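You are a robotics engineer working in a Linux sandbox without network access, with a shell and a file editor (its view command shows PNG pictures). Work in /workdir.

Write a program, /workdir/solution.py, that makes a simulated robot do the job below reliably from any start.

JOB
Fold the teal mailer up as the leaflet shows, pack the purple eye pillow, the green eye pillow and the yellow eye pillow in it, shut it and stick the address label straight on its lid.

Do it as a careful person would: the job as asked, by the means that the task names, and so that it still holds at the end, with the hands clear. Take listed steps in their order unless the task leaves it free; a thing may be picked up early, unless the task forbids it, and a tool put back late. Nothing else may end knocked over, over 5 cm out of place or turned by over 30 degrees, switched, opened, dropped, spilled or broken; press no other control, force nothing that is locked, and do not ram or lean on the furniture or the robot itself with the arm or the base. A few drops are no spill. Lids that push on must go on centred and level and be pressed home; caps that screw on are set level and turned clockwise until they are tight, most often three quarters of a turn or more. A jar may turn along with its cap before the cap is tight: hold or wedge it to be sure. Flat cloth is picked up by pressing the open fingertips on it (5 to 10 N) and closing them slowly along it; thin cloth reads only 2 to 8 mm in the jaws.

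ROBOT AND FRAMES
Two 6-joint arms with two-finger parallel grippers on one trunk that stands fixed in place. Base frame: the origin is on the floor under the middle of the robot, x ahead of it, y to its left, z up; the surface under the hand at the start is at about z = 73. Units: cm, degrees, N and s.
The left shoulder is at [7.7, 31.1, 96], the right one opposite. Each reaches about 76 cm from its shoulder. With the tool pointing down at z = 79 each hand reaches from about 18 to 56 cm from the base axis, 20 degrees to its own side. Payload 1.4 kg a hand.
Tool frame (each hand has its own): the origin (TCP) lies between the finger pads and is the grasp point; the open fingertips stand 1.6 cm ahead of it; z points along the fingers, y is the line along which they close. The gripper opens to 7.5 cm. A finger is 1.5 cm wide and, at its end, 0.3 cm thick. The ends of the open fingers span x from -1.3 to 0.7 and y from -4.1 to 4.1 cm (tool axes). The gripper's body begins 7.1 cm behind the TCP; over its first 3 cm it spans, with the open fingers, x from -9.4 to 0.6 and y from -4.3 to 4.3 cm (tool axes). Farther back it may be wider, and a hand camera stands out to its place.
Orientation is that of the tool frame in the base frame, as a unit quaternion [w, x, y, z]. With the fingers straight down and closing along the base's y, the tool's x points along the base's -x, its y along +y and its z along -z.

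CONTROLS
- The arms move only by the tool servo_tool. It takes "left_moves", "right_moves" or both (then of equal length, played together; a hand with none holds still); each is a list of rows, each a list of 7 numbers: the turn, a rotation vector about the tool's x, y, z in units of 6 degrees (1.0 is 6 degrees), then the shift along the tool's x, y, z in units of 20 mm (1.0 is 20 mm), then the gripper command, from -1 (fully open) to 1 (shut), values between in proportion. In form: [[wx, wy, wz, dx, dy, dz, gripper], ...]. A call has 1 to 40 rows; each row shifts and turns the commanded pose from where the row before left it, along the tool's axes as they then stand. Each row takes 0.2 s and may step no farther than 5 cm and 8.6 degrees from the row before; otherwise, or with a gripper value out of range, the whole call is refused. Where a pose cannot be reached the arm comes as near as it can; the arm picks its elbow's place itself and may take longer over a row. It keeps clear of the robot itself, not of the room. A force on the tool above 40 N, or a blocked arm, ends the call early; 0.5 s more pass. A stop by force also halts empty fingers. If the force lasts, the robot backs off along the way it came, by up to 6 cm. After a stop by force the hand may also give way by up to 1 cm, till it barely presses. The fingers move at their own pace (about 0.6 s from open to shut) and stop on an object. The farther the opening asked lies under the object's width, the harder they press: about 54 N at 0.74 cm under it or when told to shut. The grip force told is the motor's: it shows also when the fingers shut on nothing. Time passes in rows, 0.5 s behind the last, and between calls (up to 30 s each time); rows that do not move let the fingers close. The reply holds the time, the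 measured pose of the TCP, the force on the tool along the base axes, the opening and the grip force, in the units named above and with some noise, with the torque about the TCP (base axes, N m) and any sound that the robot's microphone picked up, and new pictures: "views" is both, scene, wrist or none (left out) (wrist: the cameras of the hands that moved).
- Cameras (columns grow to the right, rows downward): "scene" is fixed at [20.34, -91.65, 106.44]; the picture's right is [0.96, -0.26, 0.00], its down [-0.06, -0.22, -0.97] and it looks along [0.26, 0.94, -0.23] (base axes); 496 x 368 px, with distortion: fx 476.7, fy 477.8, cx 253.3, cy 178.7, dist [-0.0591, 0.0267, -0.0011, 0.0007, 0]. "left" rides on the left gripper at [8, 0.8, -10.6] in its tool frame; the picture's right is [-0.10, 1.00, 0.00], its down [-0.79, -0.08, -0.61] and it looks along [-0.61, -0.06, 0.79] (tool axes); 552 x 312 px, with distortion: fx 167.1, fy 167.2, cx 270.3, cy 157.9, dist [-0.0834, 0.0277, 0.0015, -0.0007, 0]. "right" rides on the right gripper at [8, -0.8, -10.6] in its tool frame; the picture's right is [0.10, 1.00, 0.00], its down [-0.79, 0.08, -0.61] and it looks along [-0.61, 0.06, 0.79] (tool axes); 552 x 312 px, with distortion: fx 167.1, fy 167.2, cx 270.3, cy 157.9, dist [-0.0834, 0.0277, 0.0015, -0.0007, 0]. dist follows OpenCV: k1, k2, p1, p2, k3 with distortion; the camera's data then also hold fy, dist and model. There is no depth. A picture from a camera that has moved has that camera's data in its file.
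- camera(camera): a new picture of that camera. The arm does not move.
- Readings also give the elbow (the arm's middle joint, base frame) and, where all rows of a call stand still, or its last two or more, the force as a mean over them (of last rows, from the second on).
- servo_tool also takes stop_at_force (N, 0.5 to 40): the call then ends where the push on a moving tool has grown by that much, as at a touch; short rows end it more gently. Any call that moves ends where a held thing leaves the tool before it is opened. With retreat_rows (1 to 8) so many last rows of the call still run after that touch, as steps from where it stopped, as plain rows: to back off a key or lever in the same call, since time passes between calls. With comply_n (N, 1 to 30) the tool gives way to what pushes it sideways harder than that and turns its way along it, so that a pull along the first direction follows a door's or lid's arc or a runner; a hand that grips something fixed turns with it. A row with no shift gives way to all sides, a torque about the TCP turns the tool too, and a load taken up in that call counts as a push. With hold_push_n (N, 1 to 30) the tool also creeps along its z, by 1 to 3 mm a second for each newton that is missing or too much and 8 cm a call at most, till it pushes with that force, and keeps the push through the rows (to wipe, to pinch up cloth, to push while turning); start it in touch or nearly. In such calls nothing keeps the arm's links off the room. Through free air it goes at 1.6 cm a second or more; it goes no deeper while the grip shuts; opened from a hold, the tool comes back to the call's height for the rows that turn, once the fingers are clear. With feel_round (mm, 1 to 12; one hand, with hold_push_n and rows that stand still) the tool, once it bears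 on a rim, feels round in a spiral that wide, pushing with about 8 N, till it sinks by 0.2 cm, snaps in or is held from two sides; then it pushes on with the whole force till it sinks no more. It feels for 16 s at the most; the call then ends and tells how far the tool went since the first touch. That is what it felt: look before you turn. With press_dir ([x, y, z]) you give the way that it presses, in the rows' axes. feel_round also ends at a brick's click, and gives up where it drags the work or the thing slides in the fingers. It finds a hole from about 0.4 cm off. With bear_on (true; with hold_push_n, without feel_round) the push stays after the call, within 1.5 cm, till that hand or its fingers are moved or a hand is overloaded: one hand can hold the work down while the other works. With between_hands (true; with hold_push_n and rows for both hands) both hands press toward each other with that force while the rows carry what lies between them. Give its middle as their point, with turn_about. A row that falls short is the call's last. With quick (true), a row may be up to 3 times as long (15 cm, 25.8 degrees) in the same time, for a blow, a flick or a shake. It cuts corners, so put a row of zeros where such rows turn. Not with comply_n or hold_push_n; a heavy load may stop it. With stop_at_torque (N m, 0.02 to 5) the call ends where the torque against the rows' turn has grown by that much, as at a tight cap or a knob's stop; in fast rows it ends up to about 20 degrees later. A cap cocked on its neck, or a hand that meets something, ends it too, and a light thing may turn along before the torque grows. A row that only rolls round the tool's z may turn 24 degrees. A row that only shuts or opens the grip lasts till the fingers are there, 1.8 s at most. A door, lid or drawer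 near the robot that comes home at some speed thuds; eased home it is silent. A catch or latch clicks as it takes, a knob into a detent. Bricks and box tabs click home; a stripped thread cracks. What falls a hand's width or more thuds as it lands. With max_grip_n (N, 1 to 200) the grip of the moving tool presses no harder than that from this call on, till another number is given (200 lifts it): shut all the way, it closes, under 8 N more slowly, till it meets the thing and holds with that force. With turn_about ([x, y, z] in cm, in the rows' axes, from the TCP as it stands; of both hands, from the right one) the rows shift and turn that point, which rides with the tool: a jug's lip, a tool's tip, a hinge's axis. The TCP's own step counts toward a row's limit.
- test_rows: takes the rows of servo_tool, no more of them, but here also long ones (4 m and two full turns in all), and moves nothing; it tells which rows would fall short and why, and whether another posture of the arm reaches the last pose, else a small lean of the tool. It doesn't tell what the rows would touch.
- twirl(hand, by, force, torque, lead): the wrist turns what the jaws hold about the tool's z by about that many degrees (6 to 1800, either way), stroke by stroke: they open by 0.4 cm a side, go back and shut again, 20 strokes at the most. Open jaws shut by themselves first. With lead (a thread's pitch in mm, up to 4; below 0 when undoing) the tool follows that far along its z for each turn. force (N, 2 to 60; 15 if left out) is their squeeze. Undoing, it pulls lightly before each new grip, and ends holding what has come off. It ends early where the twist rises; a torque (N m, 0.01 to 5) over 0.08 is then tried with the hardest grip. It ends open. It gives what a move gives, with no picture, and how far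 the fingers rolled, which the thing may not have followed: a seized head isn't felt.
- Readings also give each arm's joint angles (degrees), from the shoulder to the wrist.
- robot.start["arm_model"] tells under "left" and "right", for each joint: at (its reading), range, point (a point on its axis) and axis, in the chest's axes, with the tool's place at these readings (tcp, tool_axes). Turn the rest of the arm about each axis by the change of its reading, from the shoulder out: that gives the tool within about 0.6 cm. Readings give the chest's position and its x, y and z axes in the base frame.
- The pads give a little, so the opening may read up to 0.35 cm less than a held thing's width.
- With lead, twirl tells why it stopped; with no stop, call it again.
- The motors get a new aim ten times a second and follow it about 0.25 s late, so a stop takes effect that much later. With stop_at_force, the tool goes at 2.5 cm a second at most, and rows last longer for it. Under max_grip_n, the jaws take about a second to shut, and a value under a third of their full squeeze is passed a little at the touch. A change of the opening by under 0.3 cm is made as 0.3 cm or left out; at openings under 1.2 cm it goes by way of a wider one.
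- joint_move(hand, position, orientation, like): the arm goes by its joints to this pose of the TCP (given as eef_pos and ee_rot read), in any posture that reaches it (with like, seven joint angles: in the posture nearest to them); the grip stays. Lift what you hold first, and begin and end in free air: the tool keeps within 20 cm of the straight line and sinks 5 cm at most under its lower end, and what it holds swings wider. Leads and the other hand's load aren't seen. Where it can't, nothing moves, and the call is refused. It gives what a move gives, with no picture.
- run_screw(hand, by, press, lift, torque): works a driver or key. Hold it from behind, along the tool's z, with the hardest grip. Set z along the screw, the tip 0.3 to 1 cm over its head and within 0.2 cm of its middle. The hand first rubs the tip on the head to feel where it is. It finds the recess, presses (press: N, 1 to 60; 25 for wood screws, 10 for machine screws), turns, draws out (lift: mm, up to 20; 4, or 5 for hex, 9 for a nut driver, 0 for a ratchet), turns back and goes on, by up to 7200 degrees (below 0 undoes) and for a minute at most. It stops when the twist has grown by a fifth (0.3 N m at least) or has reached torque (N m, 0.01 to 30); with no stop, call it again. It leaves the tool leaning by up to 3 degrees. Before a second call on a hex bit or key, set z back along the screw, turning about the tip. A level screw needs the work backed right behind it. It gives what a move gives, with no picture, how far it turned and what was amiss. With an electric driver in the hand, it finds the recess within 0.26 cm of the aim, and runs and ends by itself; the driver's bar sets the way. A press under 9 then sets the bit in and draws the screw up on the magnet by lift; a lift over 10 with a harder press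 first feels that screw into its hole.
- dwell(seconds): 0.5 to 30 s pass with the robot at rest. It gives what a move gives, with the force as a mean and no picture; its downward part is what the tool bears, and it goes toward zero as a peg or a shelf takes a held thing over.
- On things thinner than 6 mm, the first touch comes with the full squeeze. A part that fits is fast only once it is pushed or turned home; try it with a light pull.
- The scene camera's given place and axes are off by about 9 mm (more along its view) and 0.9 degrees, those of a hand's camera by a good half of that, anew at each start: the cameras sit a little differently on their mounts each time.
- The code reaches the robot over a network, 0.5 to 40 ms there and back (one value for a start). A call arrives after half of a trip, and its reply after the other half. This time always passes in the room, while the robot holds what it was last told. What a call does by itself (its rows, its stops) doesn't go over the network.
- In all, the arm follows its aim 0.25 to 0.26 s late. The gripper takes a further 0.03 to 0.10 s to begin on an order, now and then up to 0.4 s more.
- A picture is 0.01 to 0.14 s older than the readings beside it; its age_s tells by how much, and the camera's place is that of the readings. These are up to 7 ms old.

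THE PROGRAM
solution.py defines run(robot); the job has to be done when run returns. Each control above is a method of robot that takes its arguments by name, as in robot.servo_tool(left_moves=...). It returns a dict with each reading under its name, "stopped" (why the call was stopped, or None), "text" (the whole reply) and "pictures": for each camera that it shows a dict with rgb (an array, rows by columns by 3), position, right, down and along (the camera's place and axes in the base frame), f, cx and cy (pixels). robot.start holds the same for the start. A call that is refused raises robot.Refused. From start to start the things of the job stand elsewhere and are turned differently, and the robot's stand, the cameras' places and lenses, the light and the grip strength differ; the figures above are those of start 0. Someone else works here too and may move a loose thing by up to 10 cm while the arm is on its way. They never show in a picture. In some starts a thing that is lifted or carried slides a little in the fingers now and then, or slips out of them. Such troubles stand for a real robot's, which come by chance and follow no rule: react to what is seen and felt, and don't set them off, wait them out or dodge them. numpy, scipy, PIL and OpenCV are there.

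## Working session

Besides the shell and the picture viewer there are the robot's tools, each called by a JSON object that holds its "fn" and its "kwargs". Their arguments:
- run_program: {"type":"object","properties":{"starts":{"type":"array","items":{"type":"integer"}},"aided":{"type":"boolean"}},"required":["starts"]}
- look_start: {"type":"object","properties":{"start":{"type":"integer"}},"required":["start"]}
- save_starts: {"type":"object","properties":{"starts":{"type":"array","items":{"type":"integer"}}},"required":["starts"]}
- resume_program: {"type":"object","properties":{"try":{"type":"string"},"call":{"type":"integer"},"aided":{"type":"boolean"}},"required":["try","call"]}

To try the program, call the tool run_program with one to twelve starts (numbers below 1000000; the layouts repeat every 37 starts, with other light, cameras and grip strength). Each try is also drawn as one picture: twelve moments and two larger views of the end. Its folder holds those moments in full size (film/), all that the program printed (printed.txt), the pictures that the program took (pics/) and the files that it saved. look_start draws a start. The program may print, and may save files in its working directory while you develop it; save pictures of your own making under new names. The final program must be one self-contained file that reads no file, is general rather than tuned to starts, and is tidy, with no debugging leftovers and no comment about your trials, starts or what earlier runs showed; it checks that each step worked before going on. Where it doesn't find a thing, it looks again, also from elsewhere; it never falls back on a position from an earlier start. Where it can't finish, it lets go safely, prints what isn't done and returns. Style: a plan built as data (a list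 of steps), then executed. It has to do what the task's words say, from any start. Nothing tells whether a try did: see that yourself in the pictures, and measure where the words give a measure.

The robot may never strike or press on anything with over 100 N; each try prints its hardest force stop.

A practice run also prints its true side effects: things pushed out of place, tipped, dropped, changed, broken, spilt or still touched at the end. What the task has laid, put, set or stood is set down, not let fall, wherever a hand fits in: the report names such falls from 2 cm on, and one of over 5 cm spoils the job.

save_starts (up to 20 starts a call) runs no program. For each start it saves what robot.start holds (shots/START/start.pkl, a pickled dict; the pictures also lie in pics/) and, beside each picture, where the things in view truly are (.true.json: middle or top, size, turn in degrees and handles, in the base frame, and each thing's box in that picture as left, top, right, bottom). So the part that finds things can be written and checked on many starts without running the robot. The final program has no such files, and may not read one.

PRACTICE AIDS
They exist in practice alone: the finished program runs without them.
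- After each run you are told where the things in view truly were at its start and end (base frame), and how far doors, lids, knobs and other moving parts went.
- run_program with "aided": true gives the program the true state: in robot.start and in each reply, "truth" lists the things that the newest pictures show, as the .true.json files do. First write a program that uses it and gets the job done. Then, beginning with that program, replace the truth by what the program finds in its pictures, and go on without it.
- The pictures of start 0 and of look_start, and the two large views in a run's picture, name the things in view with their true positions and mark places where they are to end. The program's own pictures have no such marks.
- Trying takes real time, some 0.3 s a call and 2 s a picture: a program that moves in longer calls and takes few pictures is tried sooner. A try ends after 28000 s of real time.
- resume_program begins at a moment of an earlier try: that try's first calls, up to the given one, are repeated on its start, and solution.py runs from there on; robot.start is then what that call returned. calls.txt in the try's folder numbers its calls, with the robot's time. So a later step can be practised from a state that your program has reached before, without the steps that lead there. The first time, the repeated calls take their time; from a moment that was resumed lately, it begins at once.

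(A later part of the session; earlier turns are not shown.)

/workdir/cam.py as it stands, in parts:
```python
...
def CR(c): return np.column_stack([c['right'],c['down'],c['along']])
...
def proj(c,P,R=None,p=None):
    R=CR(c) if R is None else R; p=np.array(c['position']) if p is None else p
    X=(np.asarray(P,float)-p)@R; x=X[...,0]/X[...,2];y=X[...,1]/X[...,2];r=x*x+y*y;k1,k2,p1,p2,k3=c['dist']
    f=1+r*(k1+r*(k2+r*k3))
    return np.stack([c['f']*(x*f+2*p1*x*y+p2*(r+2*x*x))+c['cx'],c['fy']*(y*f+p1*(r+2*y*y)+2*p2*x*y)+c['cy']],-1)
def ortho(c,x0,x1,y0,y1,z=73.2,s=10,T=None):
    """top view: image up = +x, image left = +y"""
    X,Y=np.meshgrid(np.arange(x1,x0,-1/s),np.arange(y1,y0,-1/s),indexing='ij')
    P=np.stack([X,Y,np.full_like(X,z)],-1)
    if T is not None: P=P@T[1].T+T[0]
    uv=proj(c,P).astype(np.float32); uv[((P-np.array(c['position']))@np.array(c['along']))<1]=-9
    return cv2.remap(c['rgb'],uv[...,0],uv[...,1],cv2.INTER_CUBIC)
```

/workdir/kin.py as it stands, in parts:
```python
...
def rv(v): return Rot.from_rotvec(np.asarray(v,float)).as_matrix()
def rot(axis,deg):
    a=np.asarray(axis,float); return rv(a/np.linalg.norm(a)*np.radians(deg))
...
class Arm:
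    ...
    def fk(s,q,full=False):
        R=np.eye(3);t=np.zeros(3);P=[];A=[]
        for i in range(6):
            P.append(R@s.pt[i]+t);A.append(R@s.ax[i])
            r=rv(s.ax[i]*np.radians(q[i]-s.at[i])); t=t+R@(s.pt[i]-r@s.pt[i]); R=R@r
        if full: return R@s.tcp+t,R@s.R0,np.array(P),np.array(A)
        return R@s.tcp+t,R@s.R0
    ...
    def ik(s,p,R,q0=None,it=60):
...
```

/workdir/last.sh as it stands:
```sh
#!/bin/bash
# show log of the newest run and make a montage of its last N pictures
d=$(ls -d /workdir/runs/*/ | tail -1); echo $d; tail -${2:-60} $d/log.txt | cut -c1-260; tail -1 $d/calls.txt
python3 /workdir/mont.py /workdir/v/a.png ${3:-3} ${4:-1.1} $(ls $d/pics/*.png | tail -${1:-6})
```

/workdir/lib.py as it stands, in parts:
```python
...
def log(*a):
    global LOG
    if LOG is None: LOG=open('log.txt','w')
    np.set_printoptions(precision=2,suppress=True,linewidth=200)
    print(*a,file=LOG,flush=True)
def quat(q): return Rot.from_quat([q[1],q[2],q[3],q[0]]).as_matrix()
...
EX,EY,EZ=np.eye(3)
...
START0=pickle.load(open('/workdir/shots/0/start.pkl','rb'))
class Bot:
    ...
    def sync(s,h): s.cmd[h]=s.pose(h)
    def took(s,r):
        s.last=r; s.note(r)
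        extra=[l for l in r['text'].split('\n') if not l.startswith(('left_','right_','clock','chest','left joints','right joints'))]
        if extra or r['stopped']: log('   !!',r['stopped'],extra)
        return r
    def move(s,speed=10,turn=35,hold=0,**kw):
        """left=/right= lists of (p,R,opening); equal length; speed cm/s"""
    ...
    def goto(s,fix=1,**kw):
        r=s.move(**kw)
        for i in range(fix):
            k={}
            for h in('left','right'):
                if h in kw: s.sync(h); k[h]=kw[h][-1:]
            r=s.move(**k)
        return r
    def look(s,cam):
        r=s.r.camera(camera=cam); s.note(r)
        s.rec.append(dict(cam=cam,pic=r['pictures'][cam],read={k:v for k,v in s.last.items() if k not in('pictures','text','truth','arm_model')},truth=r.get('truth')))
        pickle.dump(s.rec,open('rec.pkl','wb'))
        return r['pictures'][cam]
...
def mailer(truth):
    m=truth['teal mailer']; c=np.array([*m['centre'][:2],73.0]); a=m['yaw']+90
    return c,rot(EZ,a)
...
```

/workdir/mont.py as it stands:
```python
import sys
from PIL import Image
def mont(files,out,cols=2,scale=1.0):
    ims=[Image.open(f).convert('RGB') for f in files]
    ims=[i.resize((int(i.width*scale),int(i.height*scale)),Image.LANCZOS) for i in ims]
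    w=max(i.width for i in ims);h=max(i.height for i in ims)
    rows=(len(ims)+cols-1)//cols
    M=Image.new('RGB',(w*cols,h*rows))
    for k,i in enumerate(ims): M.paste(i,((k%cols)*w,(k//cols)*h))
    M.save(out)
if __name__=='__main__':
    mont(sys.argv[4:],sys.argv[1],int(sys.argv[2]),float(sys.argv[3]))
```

```bash
cd /workdir; cat > solution.py <<'E'
import sys; sys.path.insert(0,'/workdir')
from lib import *
def ori(yaw,fwd=0,side=0):
    """yaw about z; fwd: fingers point ahead; side: fingers point to the left"""
    return rot(EZ,yaw)@rot(EX,side)@rot(EY,-fwd)@np.diag([-1.,1,-1])
def run(robot):
    b=Bot(robot); c,M=mailer(b.truth)
    for h,s in(('right',-1),('left',1)):
        o='left' if s<0 else 'right'
        b.move(**{o:[(np.array([25,-s*40,95.]),ori(0),7.5)]},speed=20)
        for x,y,z,yaw,f,sd in [(30,0,92,0,0,0),(38,0,86,0,0,0),(45,6,82,-20,0,0),(33,14,80,0,-15,0),(35,8,80,-90,0,0),(35,-2,78,-60,25,0),(38,-6,82,-45,45,0),(32,12,79,60,0,0),(30,8,78,0,0,-35),(30,14,78,0,0,35),(48,12,80,-30,30,-20),(28,4,77,-90,0,25),(28,4,77,-90,0,-25),(45,22,79,-90,30,0)]:
            p=np.array([x,s*y,z]); R=ori(s*yaw,f,s*sd)
            q,e,a=b.arm[h].ik(p,R,b.q(h))
            if e>.1 or a>.5: log('skip',h,p,q); continue
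            b.goto(**{h:[(p,R,7.5)]},speed=15,fix=0,hold=1); b.look(h); b.sync(h)
        b.move(**{h:[(np.array([28,s*15,92.]),ori(0),7.5)]},speed=20)
    b.move(left=[(np.array([25,40,95.]),ori(0),7.5)],speed=20)
    for p,R in (([52,-6,92],ori(0,20)),([58,-2,98],ori(0,35)),([58,-14,88],ori(0,25)),([40,-30,86],ori(-20,0)),([38,-24,82],ori(-25,30))):
        b.goto(right=[(np.array(p,float),R,7.5)],fix=0,hold=1); b.look('right')
    log(b.truth.get('label feeder'),b.truth.get('address label'))
E
python3 mock.py 30; cat /tmp/mock/log.txt
```

```text
   !! None ['']
   UNREACHABLE right [58. -2. 98.] [ 31.28  68.7    2.    76.66 107.27  26.09] 1.8645577380764808 1.4472319724196834
unreachable
dry run: 34 calls 85 s
   !! None ['']
   !! None ['']
   !! None ['']
   !! None ['']
   !! None ['']
   !! None ['']
   !! None ['']
   !! None ['']
   !! None ['']
   !! None ['']
   !! None ['']
   !! None ['']
   !! None ['']
   !! None ['']
   !! None ['']
   !! None ['']
   !! None ['']
   !! None ['']
   !! None ['']
   !! None ['']
   !! None ['']
   !! None ['']
   !! None ['']
   !! None ['']
   !! None ['']
   !! None ['']
   !! None ['']
   !! None ['']
   !! None ['']
   !! None ['']
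   !! None ['']
   !! None ['']
   !! None ['']
   !! None ['']
   UNREACHABLE right [58. -2. 98.] [ 31.28  68.7    2.    76.66 107.27  26.09] 1.8645577380764808 1.4472319724196834
```

```bash
cd /workdir; sed -i "s/if not l.startswith(('left_','right_','clock','chest','left joints','right joints'))/if l and not l.startswith(('left_','right_','clock','chest','left joints','right joints','stops so far'))/" lib.py; sed -i 's/(\[58,-2,98\],ori(0,35))/([56,-4,97],ori(0,40))/; s/b.goto(right=\[(np.array(p,float),R,7.5)\],fix=0,hold=1)/b.goto(right=[(np.array(p,float),R,7.5)],fix=0,hold=1)/; s/(\[58,-14,88\],ori(0,25)),/([58,-14,88],ori(0,25)),([42,-28,92],ori(0,0)),/' solution.py; python3 mock.py 30; cat /tmp/mock/log.txt
```

```text
dry run: 39 calls 95 s
None {'name': 'address label', 'centre': [46.6, -32.0, 80.5], 'size': [6.0, 9.0, 0.0], 'yaw': -115.0, 'tilt': 0, 'foot_top_z': [80.4, 80.6], 'box': [131, 163, 160, 196]}
```

{"fn": "run_program", "kwargs": {"starts": [30], "aided": true}}

```text
start 30: the program ran to its end; ended at 95 s after 73 calls; force stops 0; side effects: none; picture: runs/014_start30/film.png
truly, at the start (base frame, cm): teal mailer middle [36.7, -0.6, 73.1], turned -88.0 degrees; eye pillow middle [27.8, 32.5, 73.9], turned 168.0 degrees; teal mailer inside top [37.1, -0.6, 73.3], turned -88.0 degrees; eye pillow middle [40.8, 34.3, 73.9], turned -74.0 degrees; eye pillow middle [60.6, 27.5, 73.9], turned 162.0 degrees; address label middle [46.6, -32.0, 80.5], turned -115.0 degrees; foam insert middle [36.7, 53.5, 75.3], turned -89.0 degrees; teal mailer front wall middle [26.8, -1.0, 73.1], turned to 0.0 degrees (shut 90.0, open 0.0); teal mailer right front ear middle [27.5, -14.5, 73.1], turned to -0.0 degrees (shut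 90.0, open 0.0); gift tray middle [36.7, 72.0, 75.1], turned -90.0 degrees; teal mailer right outer wall middle [37.3, -14.7, 73.1], turned to 0.0 degrees (shut 90.0, open 0.0); teal mailer left front ear middle [26.3, 12.4, 73.1], turned to -0.0 degrees (shut 90.0, open 0.0); teal mailer right wall top middle [37.4, -18.3, 73.1], turned to 0.0 degrees (shut 90.0, open 0.0); teal mailer left outer wall middle [36.1, 13.5, 73.1], turned to 0.0 degrees (shut 90.0, open 0.0); teal mailer back wall middle [46.6, -0.2, 73.1], turned to -0.0 degrees (shut 90.0, open 0.0); teal mailer right inner wall middle [37.6, -21.8, 73.1], turned to 0.0 degrees (shut 90.0, open 0.0)
truly, at the end (base frame, cm): teal mailer middle [36.7, -0.6, 73.1], turned -88.0 degrees; eye pillow middle [27.8, 32.5, 73.9], turned 168.0 degrees; teal mailer inside top [37.1, -0.6, 73.3], turned -88.0 degrees; eye pillow middle [40.8, 34.3, 73.9], turned -74.0 degrees; eye pillow middle [60.6, 27.5, 73.9], turned 162.0 degrees; address label middle [46.6, -32.0, 80.5], turned -115.0 degrees; teal mailer right inner wall middle [37.6, -21.8, 73.1], turned to 0.0 degrees (shut 90.0, open 0.0); teal mailer right wall top middle [37.4, -18.3, 73.1], turned to 0.0 degrees (shut 90.0, open 0.0); teal mailer right outer wall middle [37.3, -14.7, 73.1], turned to 0.0 degrees (shut 90.0, open 0.0); teal mailer right back ear middle [47.0, -13.7, 73.1], turned to 0.0 degrees (shut 90.0, open 0.0); label feeder middle [50.0, -33.6, 76.7], turned -115.0 degrees; teal mailer right front ear middle [27.5, -14.5, 73.1], turned to -0.0 degrees (shut 90.0, open 0.0); teal mailer right lid wing middle [57.0, -11.9, 73.1], turned to 0.0 degrees (shut 90.0, open 0.0); foam insert middle [36.7, 53.5, 75.3], turned -89.0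 degrees; teal mailer back wall middle [46.6, -0.2, 73.1], turned to -0.0 degrees (shut 90.0, open 0.0); teal mailer front wall middle [26.8, -1.0, 73.1], turned to 0.0 degrees (shut 90.0, open 0.0)
truly, parts that move: teal mailer front wall turns from 90 (shut) to 0 (open) degrees: 0 at the start, 0 to 0 on the way, 0 at the end; teal mailer right front ear turns from 90 (shut) to 0 (open) degrees: -0 at the start, -0 to -0 on the way, -0 at the end; teal mailer right outer wall turns from 90 (shut) to 0 (open) degrees: 0 at the start, 0 to 0 on the way, 0 at the end; teal mailer left front ear turns from 90 (shut) to 0 (open) degrees: -0 at the start, -0 to -0 on the way, -0 at the end; teal mailer right wall top turns from 90 (shut) to 0 (open) degrees: 0 at the start, 0 to 0 on the way, 0 at the end; teal mailer left outer wall turns from 90 (shut) to 0 (open) degrees: 0 at the start, 0 to 0 on the way, 0 at the end; teal mailer back wall turns from 90 (shut) to 0 (open) degrees: -0 at the start, -0 to -0 on the way, -0 at the end; teal mailer right inner wall turns from 90 (shut) to 0 (open) degrees: 0 at the start, 0 to 0 on the way, 0 at the end
```

```bash
cd /workdir; ./last.sh 6
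```

```text
/workdir/runs/014_start30/
{'name': 'label feeder', 'centre': [50.0, -33.6, 76.7], 'size': [12.0, 11.8, 7.5], 'yaw': -115.0, 'tilt': 0, 'foot_top_z': [73.0, 80.5]} {'name': 'address label', 'centre': [46.6, -32.0, 80.5], 'size': [6.0, 9.0, 0.0], 'yaw': -115.0, 'tilt': 0, 'foot_top_z': [
73 95.3 s camera
```

View /workdir/v/a.png

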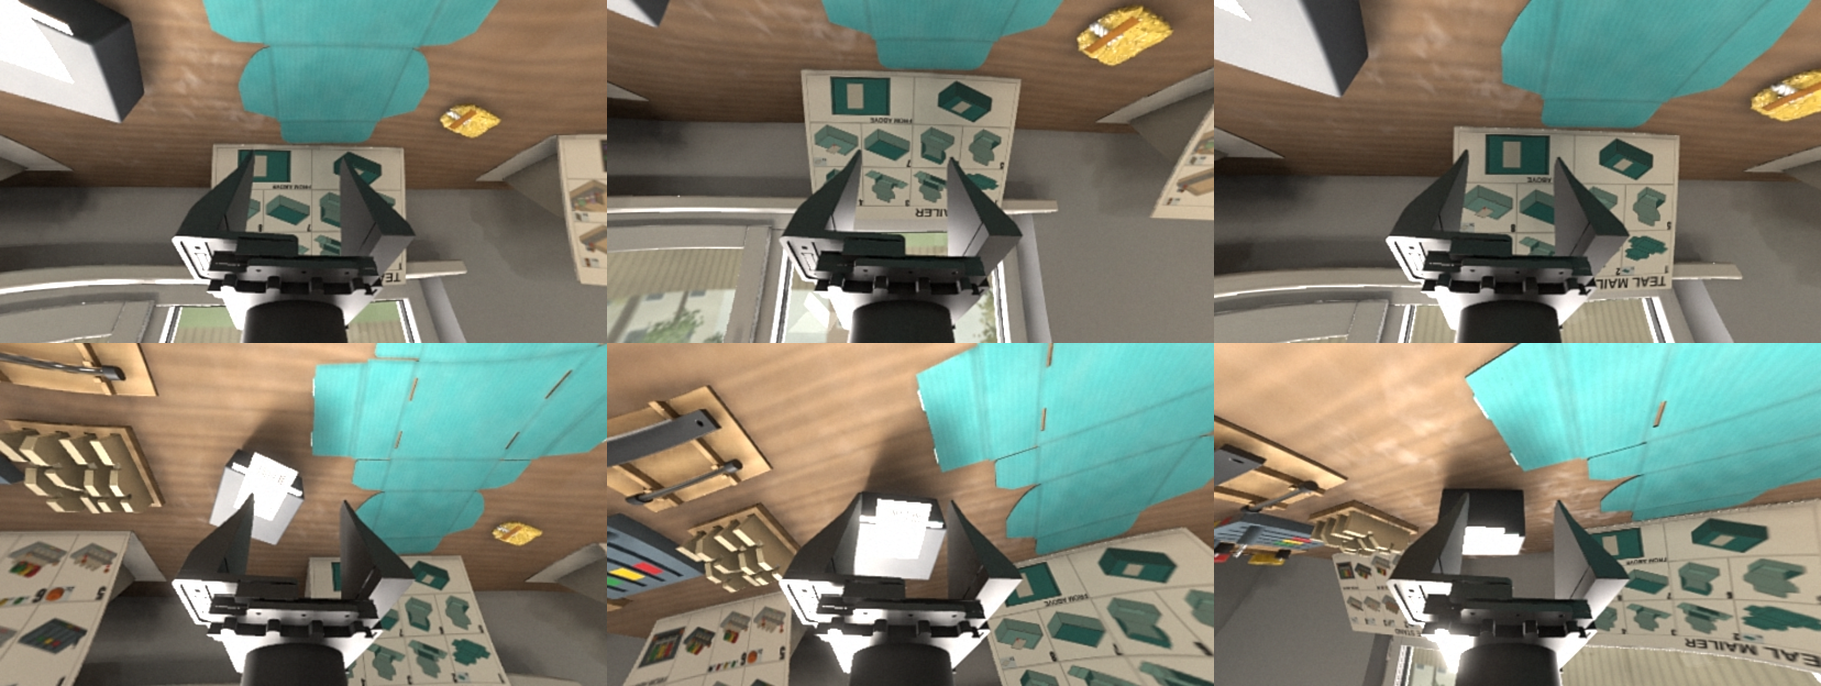

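```bash
cd /workdir; python3 - <<'E'
import pickle,cv2,numpy as np
from cam import *
from kin import *
rec=pickle.load(open('runs/014_start30/rec.pkl','rb'))
T=(np.array([36.7,-.6,0]),rot([0,0,1],2.2))
ims=[]
for i in (0,1,4,15,19,28):
    im=ortho(rec[i]['pic'],-16,36,-27,27,73.25,10,T); cv2.putText(im,str(i),(5,20),0,.7,(255,0,0),2)
    for u in (-6.65,6.65,13.16): cv2.line(im,(0,int((36-u)*10)),(540,int((36-u)*10)),(255,0,0),1)
    for v in (-10.8,10.8): cv2.line(im,(int((27-v)*10),0),(int((27-v)*10),520),(255,0,0),1)
    ims.append(im)
cv2.imwrite('v/b.png',np.vstack([np.hstack(ims[:3]),np.hstack(ims[3:])])[...,::-1])
E
```

```text
(no output)
```

View /workdir/v/b.png

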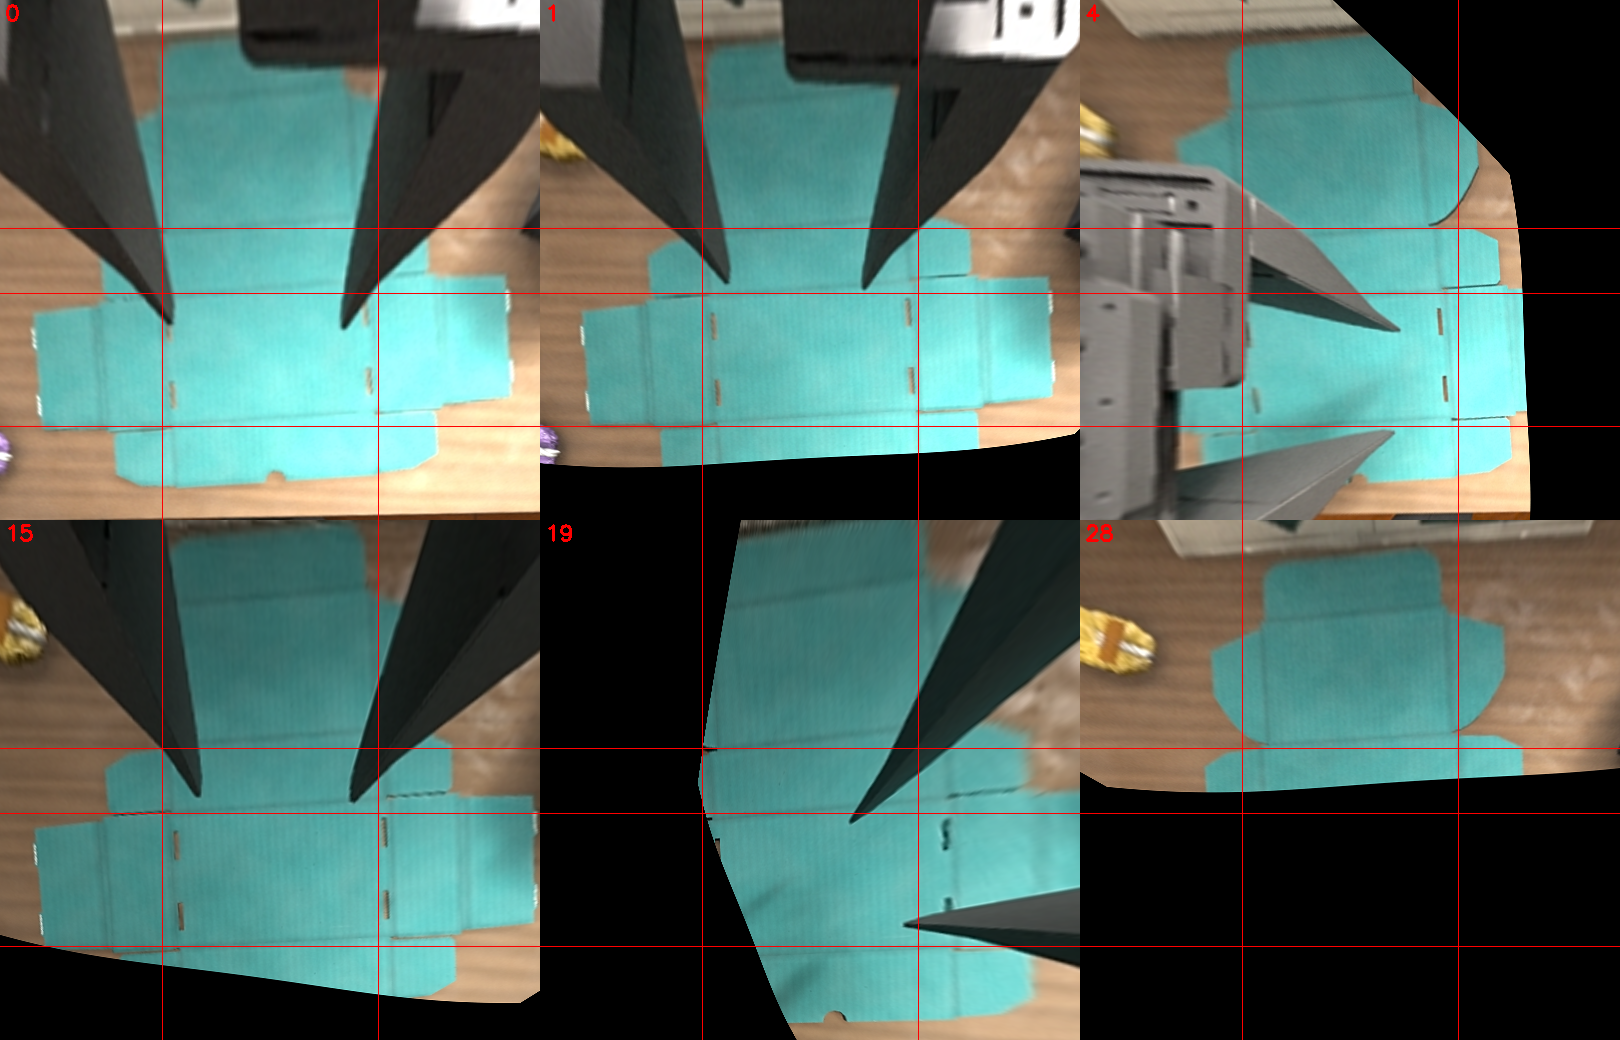

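```bash
cd /workdir; cat > fit.py <<'E'
import numpy as np,cv2,pickle
from cam import *
from kin import *
HALF=[(-13.1,1.0),(-13.1,10.5),(-12.9,10.55),(-12.9,14),(-11.3,16.5),(-6.85,16.5),None,(-6.65,16.7),(-6.65,18),None,(-6.3,18.1),(-6.3,24.3),(-5,24.3),None,(-2,24.3),(2,24.3),None,(5,24.3),(6.3,24.3),(6.3,18.1),None,(6.65,18),(6.65,16.7),None,(6.85,16.5),(11.3,16.5),(12.9,14),(12.9,12),None,(14.3,12),(16.5,13.9),(19,14.7),(23,14.7),(25.3,10),None,(26,9.5),(30.5,9.4),(32,8),(32,0)]
def samples(half,step=.5):
    P=[];N=[]
    for a,b in zip(half,half[1:]):
        if a is None or b is None: continue
        a=np.array(a);b=np.array(b);L=np.linalg.norm(b-a)
        if L<.8: continue
        n=max(1,int((L-.5)/step)); d=(b-a)/L
        for t in (np.arange(n)+.5)/n*(L-.5)+.25:
            for s in(1,-1): P.append((a+d*t)*[1,s]);N.append(np.array([-d[1],d[0]])*[1,s])
    return np.array(P),np.array(N)
def teal(rgb):
    f=cv2.GaussianBlur(rgb.astype(np.float32),(0,0),.6); r,g,b=f[...,0],f[...,1],f[...,2]
    return ((g+b)/2-r)/((r+g+b)/3+15),f.mean(2)
def bil(im,uv): return cv2.remap(im,uv[...,0].astype(np.float32),uv[...,1].astype(np.float32),cv2.INTER_LINEAR,borderValue=np.nan)
def measure(c,T,P,N,R,p,rad):
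    """P,N 3d in the same frame as camera pose R,p; returns pixel edge points, normals, mask"""
    uv=proj(c,P,R,p); t=proj(c,P+np.cross([0,0,1],N)*.05,R,p)-uv; t/=np.linalg.norm(t,axis=1)[:,None]+1e-9
    n=np.c_[t[:,1],-t[:,0]]; n*=np.sign(((proj(c,P+N*.05,R,p)-uv)*n).sum(1))[:,None]
    X=(P-p)@R; ok=(X[:,2]>3)&(np.hypot(X[:,0],X[:,1])<2.1*X[:,2])
    s=np.arange(-rad-3,rad+3.01,.5); prof=bil(T,uv[:,None]+n[:,None]*s[None,:,None])
    k=6; inner=prof[:,:-2*k]; outer=prof[:,2*k:]
    good=(inner>.25)&(outer<-.1)
    g=prof[:,k-2:-k-2]-prof[:,k+2:len(s)-k+2]; g=np.where(good&np.isfinite(g),g,0)
    j=(g*(1-.3*np.abs(s[k:-k])/rad)).argmax(1); i=np.arange(len(P)); ok&=g[i,j]>.15
    w=np.arange(-5,6); pr=prof[i[:,None],j[:,None]+k+w]; hi=pr[:,0];lo=pr[:,-1]
    fr=np.clip((pr-lo[:,None])/(hi-lo+1e-6)[:,None],0,1)
    off=s[j+k]+(fr.sum(1)-5.5)*.5
    ok&=np.isfinite(off)
    return uv+n*np.nan_to_num(off)[:,None],n,ok
def fitpose(c,R,p,P2,N2,rads=(25,15,8,4,3)):
    T,_=teal(c['rgb']); N=np.c_[N2,np.zeros(len(N2))]; R0,p0=R,p
    for rad in rads:
        P=np.c_[P2,np.full(len(P2),.25)]
        P[:,2]=np.where(((p-P)*N).sum(1)>0,.1,.25)
        m,n,ok=measure(c,T,P,N,R,p,rad)
        if ok.sum()<12: return R,p,ok.sum(),9
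        for it in range(5):
            f=lambda x:((proj(c,P[ok],rv(x[3:])@R,p+x[:3])-m[ok])*n[ok]).sum(1)
            r=f(np.zeros(6)); J=np.column_stack([(f(e*1e-4)-r)/1e-4 for e in np.eye(6)])
            w=1/(1+(r/(rad/6))**2); pri=np.diag([1,1,1,400,400,400.])*.3
            x0=np.r_[p-p0,Rot.from_matrix(R@R0.T).as_rotvec()]
            x=-np.linalg.solve(J.T@(J*w[:,None])+pri,J.T@(w*r)+pri@x0); R=rv(x[3:])@R;p=p+x[:3]
    return R,p,ok.sum(),np.median(np.abs(r))
if __name__=='__main__':
    np.set_printoptions(precision=2,suppress=True,linewidth=200)
    rec=pickle.load(open('runs/014_start30/rec.pkl','rb'))
    c0,M=np.array([36.7,-.6,73]),rot([0,0,1],2.2); P2,N2=samples(HALF); O=[];out=[]
    for i,e in enumerate(rec):
        c=e['pic']; R0=M.T@Rot.from_matrix(CR(c)).as_matrix(); p0=M.T@(c['position']-c0)
        R,p,n,res=fitpose(c,R0,p0,P2,N2); out.append((R,p,n,res))
        print(i,e['cam'],n,round(res,2),p-p0,np.degrees(Rot.from_matrix(R@R0.T).as_rotvec()),end=' | ' if i%2==0 else '\n')
        if n>60 and res<.8:
            cc=dict(c,position=p,right=R[:,0],down=R[:,1],along=R[:,2]); im=ortho(cc,-15,34,-26,26,.25,20).astype(np.float32)
            X,Y=np.meshgrid(np.arange(34,-15,-.05),np.arange(26,-26,-.05),indexing='ij'); d=np.sqrt((X-p[0])**2+(Y-p[1])**2+p[2]**2)
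            ok=(im.max(2)-im.min(2)>25)*1.; ok=cv2.erode(cv2.morphologyEx(ok,cv2.MORPH_CLOSE,np.ones((15,15))),np.ones((15,15)))
            w=ok*(p[2]/d**2)**4; O.append((im*w[...,None],w))
    im=sum(o[0] for o in O)/(sum(o[1] for o in O)[...,None]+1e-30); im=im.astype(np.uint8)
    cv2.imwrite('v/mosaic.png',im[...,::-1]); pickle.dump(out,open('poses.pkl','wb'))
    for a in HALF:
        if a:
            for s in(1,-1): cv2.circle(im,(int((26-s*a[1])*20),int((34-a[0])*20)),2,(255,0,0),-1)
    cv2.imwrite('v/b.png',im[...,::-1])
E
python3 fit.py
```

```text
0 right 188 0.24 [-0.73 -0.13  0.98] [ 1.56  0.65 -3.54] | 1 right 128 0.19 [-0.73  0.22  1.16] [ 1.29  0.75 -3.36]
2 right 113 0.22 [-0.61 -0.72  0.72] [ 2.57  0.92 -2.84] | 3 right 194 0.28 [-0.32 -0.05  1.16] [ 1.27  0.27 -3.82]
4 right 127 0.17 [-0.5  -0.94  0.89] [ 0.13  1.72 -3.71] | 5 right 124 0.15 [-0.7  -1.93  0.5 ] [ 1.52  2.65 -2.08]
6 right 144 0.15 [-1.19 -1.76  0.18] [ 2.    2.78 -0.97] | 7 right 107 0.18 [0.2  0.68 1.68] [ 1.66  0.25 -3.96]
8 right 147 0.26 [-0.88 -0.59  1.25] [ 1.59  1.8  -2.6 ] | 9 right 70 0.21 [-0.38  1.02  0.64] [ 1.46 -0.97 -4.39]
10 right 148 0.22 [-1.18 -0.86  0.69] [ 2.5   2.08 -1.45] | 11 right 123 0.24 [-0.64 -1.22  0.57] [ 1.13  1.97 -2.75]
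12 right 81 0.15 [ 0.25 -1.24  0.94] [-0.57  1.39 -3.26] | 13 right 145 0.18 [-0.96 -1.51  0.37] [ 1.3   2.13 -2.91]
14 left 206 0.22 [ 0.56  0.69 -0.26] [ 1.87  1.62 -2.75] | 15 left 133 0.28 [ 0.45  0.85 -0.09] [ 1.31  1.87 -3.24]
16 left 116 0.45 [ 0.78  0.84 -0.3 ] [ 0.33  1.8  -3.41] | 17 left 169 0.46 [0.92 0.47 0.3 ] [-0.22  2.55 -2.58]
18 left 126 0.19 [ 1.23  0.11 -0.26] [ 1.47  1.74 -2.9 ] | 19 left 94 0.14 [ 1.04  1.01 -0.49] [ 2.02  0.3  -2.71]
20 left 114 0.2 [ 1.18  1.45 -0.56] [ 3.15  0.13 -2.87] | 21 left 85 0.12 [ 0.2   0.13 -0.1 ] [ 0.76  2.62 -2.25]
22 left 140 0.24 [ 0.46  0.22 -0.17] [ 1.06  0.43 -2.48] | 23 left 86 0.2 [0.84 0.33 0.38] [ 2.05  3.42 -1.35]
24 left 115 0.26 [ 1.01  0.23 -0.68] [ 0.65  0.92 -3.43] | 25 left 106 0.25 [ 1.64  0.7  -0.14] [ 3.34  1.22 -2.82]
26 left 77 0.11 [ 1.07  0.44 -0.48] [-0.26  1.35 -2.32] | 27 left 186 0.17 [ 1.02 -0.13 -0.39] [-0.87  0.46 -2.3 ]
28 right 122 0.49 [-1.33 -0.09  0.53] [ 2.54  0.24 -2.69] | 29 right 79 0.24 [-2.69 -0.02 -1.56] [ 2.92 -2.6  -1.21]
30 right 98 0.25 [-3.07  1.42  0.2 ] [ 1.06 -2.36 -3.34] | 31 right 134 0.27 [-0.97  0.48  1.61] [ 1.47  0.07 -3.58]
32 right 135 0.32 [-0.92  0.56  1.46] [ 1.5  -0.84 -3.03] | 33 right 120 0.2 [-1.26  0.61  1.18] [ 3.13 -0.01 -2.16]
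```

View /workdir/v/b.png

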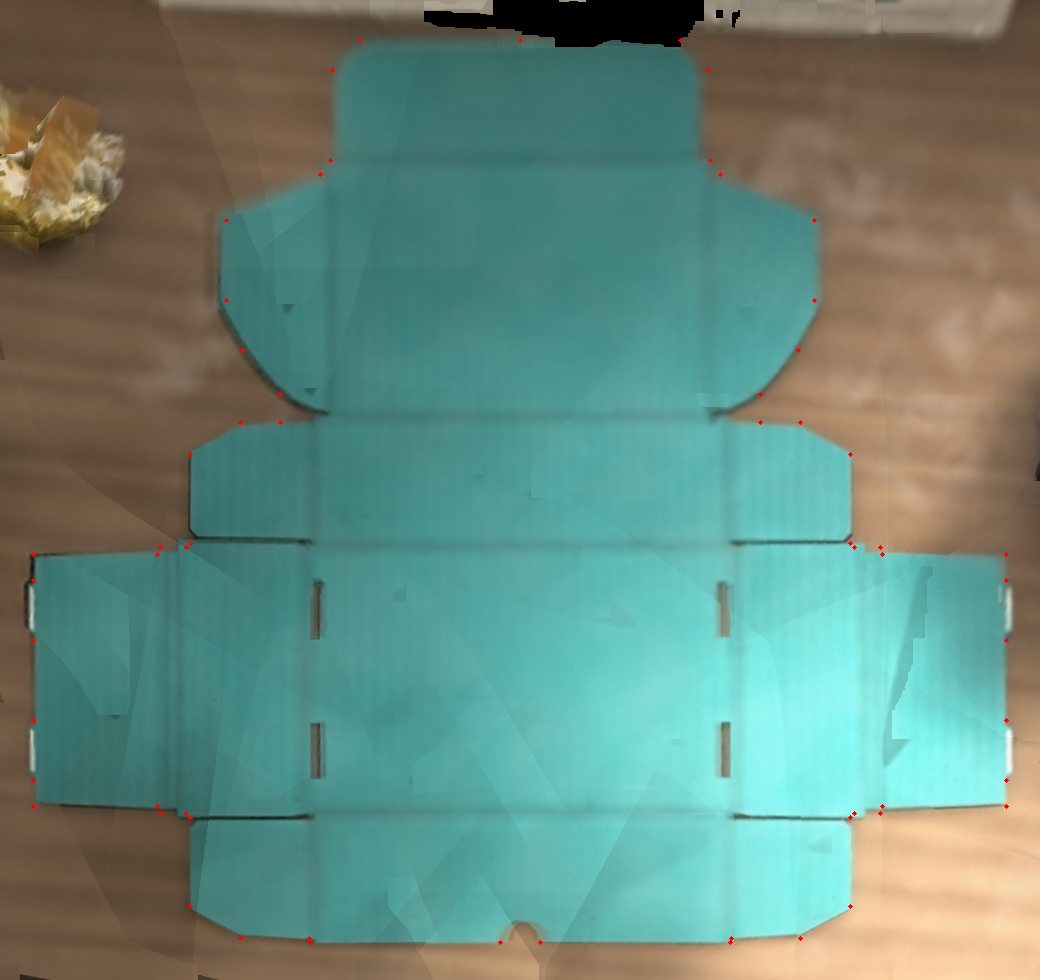

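```bash
cd /workdir; cat > ba.py <<'E'
import numpy as np,pickle
from fit import *
from scipy.optimize import least_squares
np.set_printoptions(precision=2,suppress=True,linewidth=200)
H=[(-13.12,1.0),(-13.12,10.4),None,(-12.95,10.7),(-12.85,14.1),(-11.3,16.48),(-7.3,16.48),None,(-6.45,18.1),(-6.2,24.3),(-4.9,24.3),None,(-2.2,24.3),(2.2,24.3),None,(4.9,24.3),(6.2,24.3),(6.45,18.1),None,(7.3,16.48),(11.3,16.48),(12.85,14.1),(12.9,12.2),None,(14.3,11.9),(16.5,13.85),(18.7,15.0),(23.3,15.0),(25.1,9.9),None,(26.2,9.3),(30.3,9.1),(31.3,8.7),(31.9,7.6),(31.9,0)]
rec=pickle.load(open('runs/014_start30/rec.pkl','rb')); poses=pickle.load(open('poses.pkl','rb'))
for it in range(3):
    P2,N2=samples(H); N=np.c_[N2,np.zeros(len(N2))]; D=[[] for _ in P2]
    for i,e in enumerate(rec):
        c=e['pic'];R,p,n,res=fitpose(c,*poses[i][:2],P2,N2,(6,4,3)); poses[i]=(R,p,n,res)
        P=np.c_[P2,np.full(len(P2),.25)]; near=((p-P)*N).sum(1)>0; P[:,2]=np.where(near,.1,.25)
        m,nn,ok=measure(c,teal(c['rgb'])[0],P,N,R,p,4)
        uv=proj(c,P,R,p); g=((proj(c,P+N*.1,R,p)-uv)*nn).sum(1)*10; r=((m-uv)*nn).sum(1)
        for k in np.where(ok&(g>3))[0]: D[k].append((r[k]/g[k],g[k],near[k]))
    seg=[]
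    for a,b in zip(H,H[1:]):
        if a is None or b is None: continue
        P_,_=samples([a,b])
        if len(P_)==0: continue
        idx=[np.linalg.norm(P2-x,axis=1).argmin() for x in P_]; d=np.array(sum([D[k] for k in idx],[])).reshape(-1,3)
        h=len(idx)//2
        f=lambda ii:np.median([x[0] for k in ii for x in D[k]] or [0])
        if it==2: print(a,b,len(d),np.round([f(idx[:h]),f(idx[h:]),np.median(d[d[:,2]==0,0]) if (d[:,2]==0).any() else 0,np.median(d[d[:,2]==1,0]) if (d[:,2]==1).any() else 0],2))
pickle.dump(poses,open('poses.pkl','wb')); print(np.array([p[3] for p in poses]))
E
python3 ba.py 2>&1 | grep -v Warn
```

```text
(-13.12, 1.0) (-13.12, 10.4) 443 [0.01 0.01 0.01 0.01]
(-12.95, 10.7) (-12.85, 14.1) 158 [-0.04 -0.09 -0.06 -0.07]
(-12.85, 14.1) (-11.3, 16.48) 109 [-0.05  0.04 -0.    0.01]
(-11.3, 16.48) (-7.3, 16.48) 168 [0.02 0.03 0.03 0.  ]
(-6.45, 18.1) (-6.2, 24.3) 322 [-0.02 -0.02 -0.01 -0.02]
(-6.2, 24.3) (-4.9, 24.3) 19 [-0.06 -0.09 -0.06 -0.1 ]
(-2.2, 24.3) (2.2, 24.3) 161 [-0.03 -0.02 -0.02 -0.03]
(4.9, 24.3) (6.2, 24.3) 23 [-0.02 -0.01 -0.01 -0.06]
(6.2, 24.3) (6.45, 18.1) 363 [-0.04 -0.04 -0.05 -0.02]
(7.3, 16.48) (11.3, 16.48) 195 [0.11 0.09 0.14 0.05]
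(11.3, 16.48) (12.85, 14.1) 99 [ 0.02 -0.04 -0.    0.03]
(12.85, 14.1) (12.9, 12.2) 53 [-0.11 -0.06 -0.09  0.  ]
(14.3, 11.9) (16.5, 13.85) 106 [-0.02 -0.03 -0.01 -0.04]
(16.5, 13.85) (18.7, 15.0) 70 [-0.03 -0.01 -0.   -0.04]
(18.7, 15.0) (23.3, 15.0) 136 [0.05 0.04 0.04 0.05]
(23.3, 15.0) (25.1, 9.9) 132 [0.02 0.05 0.03 0.  ]
(26.2, 9.3) (30.3, 9.1) 191 [-0.02  0.02  0.01 -0.06]
(30.3, 9.1) (31.3, 8.7) 19 [-0.03 -0.06 -0.04 -0.04]
(31.3, 8.7) (31.9, 7.6) 9 [ 0.   -0.08 -0.05  0.  ]
(31.9, 7.6) (31.9, 0) 118 [-0.01 -0.01 -0.01  0.  ]
[0.26 0.32 0.22 0.25 0.17 0.1  0.1  0.16 0.26 0.16 0.2  0.2  0.13 0.12 0.23 0.22 0.3  0.34 0.2  0.14 0.15 0.12 0.25 0.12 0.24 0.11 0.08 0.16 0.21 0.08 0.09 0.13 0.18 0.2 ]
```

```bash
cd /workdir; cat > cal.py <<'E'
import numpy as np,pickle,sys
from fit import *
from lib import START0,quat
from scipy.optimize import least_squares
np.set_printoptions(precision=2,suppress=True,linewidth=200)
H=[(-13.12,1.0),(-13.12,10.4),None,(-12.92,10.7),(-12.78,14.1),(-11.3,16.5),(-7.3,16.5),None,(-6.43,18.1),(-6.18,24.27),(-4.9,24.27),None,(-2.2,24.27),(2.2,24.27),None,(4.9,24.27),(6.18,24.27),(6.43,18.1),None,(7.3,16.53),(11.3,16.53),(12.78,14.1),(12.86,12.2),None,(14.3,11.88),(16.5,13.82),(18.7,15.04),(23.3,15.04),(25.13,9.9),None,(26.2,9.3),(30.3,9.1),(31.28,8.67),(31.88,7.6),(31.88,0)]
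P2,N2=samples(H); N=np.c_[N2,np.zeros(len(N2))]
rec=pickle.load(open('runs/014_start30/rec.pkl','rb')); poses=pickle.load(open('poses.pkl','rb'))
c0,M=np.array([36.7,-.6,73]),rot([0,0,1],2.2)
def grav(a,q):
    p,R,P,A=a.fk(q,True); tau=np.zeros(6)
    for k,pt,m in((1,(P[1]+P[2])/2,1.2),(2,(P[2]+P[3])/2+[0,0,0],1.0),(3,P[4],.45),(4,P[5],.4),(5,p+R@[-3.5,0,-9],.7)):
        for j in range(k+1): tau[j]+=A[j]@np.cross((pt-P[j])/100,[0,0,-9.81*m])
    return tau
for h in('right','left'):
    a=Arm(START0,h); obs=[]; prev=None
    for i,e in enumerate(rec):
        if e['cam']!=h: continue
        c=e['pic'];R,p,n,res=fitpose(c,*poses[i][:2],P2,N2,(4,3))
        P=np.c_[P2,np.full(len(P2),.25)]; P[:,2]=np.where(((p-P)*N).sum(1)>0,.1,.25)
        m,nn,ok=measure(c,teal(c['rgb'])[0],P,N,R,p,3)
        r=e['read']; q=np.array(r[h+'_joint angles'])[[0,1,3,4,5,6]]; pt,Rt=np.array(r[h+'_eef_pos']),quat(r[h+'_ee_rot'])
        Rc=Rot.from_matrix(CR(c)).as_matrix()
        sg=np.sign(q-prev) if prev is not None else np.zeros(6); prev=q
        obs.append(dict(c=c,P=P[ok]@M.T+c0,m=m[ok],n=nn[ok],q=q,pt=pt,Rt=Rt,mp=Rt.T@(c['position']-pt),mR=Rt.T@Rc,g=grav(a,q),sg=sg,R=M@R,p=M@p+c0))
    def cam(o,x):
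        dq=x[:6]+x[12:18]*o['g']+x[24:30]*np.tanh(o['g']/.1)+x[30:36]*o['sg']+x[36:42]*(o['q']-a.at)/57
        p0,R0=a.fk(o['q']);p1,R1=a.fk(o['q']+dq); D=R1@R0.T; pt=p1+D@(o['pt']-p0);Rt=D@o['Rt']
        B=rv(np.radians(x[21:24])); pt=a.pt[0]+x[18:21]+B@(pt-a.pt[0]);Rt=B@Rt
        return Rt@rv(np.radians(x[9:12]))@o['mR'],pt+Rt@(o['mp']+x[6:9]),pt,Rt
    for name,use in(('off+mount',range(12)),('+flex',range(18)),('+base',list(range(12))+list(range(18,24))),('+play',list(range(12))+list(range(24,30))),('+dir',list(range(12))+list(range(30,36))),('+scale',list(range(12))+list(range(36,42))),('all',range(42))):
        use=list(use); sig=np.r_[[3]*6,[.4]*3,[.5]*3,[.3]*3,[1]*3,[.5]*3,[1]*3,[.5]*12,[1]*6]
        def full(y): x=np.zeros(42);x[use]=y;return x
        def f(y):
            x=full(y);out=[]
            for o in obs:
                R,p,_,_=cam(o,x); r=((proj(o['c'],o['P'],R,p)-o['m'])*o['n']).sum(1); out.append(r)
            return np.r_[np.concatenate(out),y/sig[use]*.7]
        s=least_squares(f,np.zeros(len(use)),loss='soft_l1',f_scale=.5,max_nfev=15); x=full(s.x)
        E=[]
        for o in obs:
            R,p,pt,Rt=cam(o,x); E.append(np.r_[o['p']+o['R']@R.T@(pt-p)-pt,np.degrees(Rot.from_matrix(o['R']@R.T).as_rotvec())])
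        print(h,name,'med px',np.median(np.abs(s.fun)).round(2),'tcp err',np.median(np.abs(E),0),s.x)
E
time python3 cal.py
```

```text
right off+mount med px 0.59 tcp err [0.11 0.16 0.17 0.16 0.48 0.23] [-0.82  0.82 -0.33  0.12 -1.29  2.31  0.8  -0.33 -1.53 -1.04  0.07  0.32]
right +flex med px 0.53 tcp err [0.07 0.18 0.13 0.23 0.32 0.22] [-0.8  -0.54  0.28  0.05 -1.31  2.46  0.68 -0.35 -1.19 -0.99  0.13  0.22 -0.    0.06 -0.03  0.41  0.35  9.46]
right +base med px 0.46 tcp err [0.09 0.14 0.17 0.29 0.3  0.22] [-0.72  0.85 -0.25  0.34 -1.48  1.64  0.73 -0.11 -1.51 -0.99  0.09  1.02 -0.08  0.02 -0.34 -0.18 -0.71 -0.08]
right +play med px 0.54 tcp err [0.09 0.18 0.17 0.17 0.42 0.24] [-0.76  0.71 -0.37  0.19 -1.23  2.42  0.81 -0.34 -1.43 -1.04  0.01  0.28 -0.    0.02 -0.01  0.12 -0.02  1.28]
right +dir med px 0.5 tcp err [0.12 0.22 0.16 0.15 0.6  0.22] [-0.86  0.95 -0.32  0.02 -1.43  2.49  0.71 -0.33 -1.63 -0.93  0.09  0.2  -0.19  0.05 -0.   -0.06 -0.09  0.11]
right +scale med px 0.54 tcp err [0.11 0.15 0.14 0.16 0.35 0.31] [-0.89  0.27  0.62 -0.72 -1.37  2.17  0.64 -0.28 -1.35 -0.97  0.1   0.51 -0.43 -0.22 -0.54 -0.58 -0.21  0.07]
right all med px 0.34 tcp err [0.07 0.09 0.14 0.22 0.15 0.22] [-0.68  0.92  0.39 -0.57 -1.69  2.12  0.65 -0.19 -1.33 -0.89  0.11  0.69 -0.   -0.08  0.09  0.46  0.83 -0.07  0.02  0.05  0.09 -0.4  -0.55 -0.07  0.    0.02  0.01  0.06  0.   -0.19 -0.17 -0.01  0.05
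 -0.03 -0.12 -0.    0.01  0.47 -0.19  0.31  0.47  0.05]
left off+mount med px 1.23 tcp err [0.14 0.36 0.15 0.35 0.25 0.28] [-0.84  2.01 -2.64  2.98 -0.87  0.43 -0.05  0.98  0.19 -0.11 -0.24  3.99]
left +flex med px 0.67 tcp err [0.1  0.34 0.14 0.62 0.13 0.23] [-0.95  2.05 -2.22  3.55 -0.64 -4.02 -0.04 -0.02  0.58 -0.1   0.04 -0.15  0.   -0.04 -0.18  1.1  -1.91 11.4 ]
left +base med px 0.41 tcp err [0.06 0.12 0.08 0.19 0.18 0.27] [ 0.03  0.45  0.52  2.23 -1.23 -2.88  0.09 -0.07 -0.02 -0.29 -0.05  0.02  1.37 -0.21 -0.6   0.11 -1.05 -0.01]
left +play med px 1.06 tcp err [0.14 0.35 0.14 0.23 0.24 0.25] [-0.77  1.77 -2.37  2.72 -0.44 -3.1   0.03  0.18  0.35 -0.04 -0.23  0.49  0.    0.04 -0.04  0.32 -0.58  1.92]
left +dir med px 0.8 tcp err [0.14 0.21 0.12 0.39 0.25 0.23] [-0.85  2.41 -3.    2.94 -1.02 -3.04 -0.03  0.21  0.04 -0.28 -0.22  0.42 -0.35  0.05  0.19 -0.19  0.18  0.22]
left +scale med px 0.74 tcp err [0.14 0.21 0.13 0.37 0.16 0.37] [ 0.75  2.96 -3.11  2.76 -0.65 -3.37 -0.04  0.12  0.09 -0.13  0.09  0.13 -1.19 -1.03 -0.26 -0.67  0.86  0.07]
left all med px 0.28 tcp err [0.09 0.11 0.07 0.17 0.19 0.16] [ 0.01  0.59  0.2   1.57 -1.25 -1.59  0.1   0.25  0.12 -0.34 -0.1   1.33 -0.   -0.06  0.06 -0.03  0.46  0.    1.32 -0.19 -0.21  0.12 -0.86 -0.01  0.    0.45  0.14  0.1   0.29  0.04 -0.15 -0.02 -0.02
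 -0.03 -0.02  0.06 -0.    0.09 -0.38 -0.35  0.49  0.09]
real	0m18.592s
user	0m31.980s
sys	0m0.161s
```

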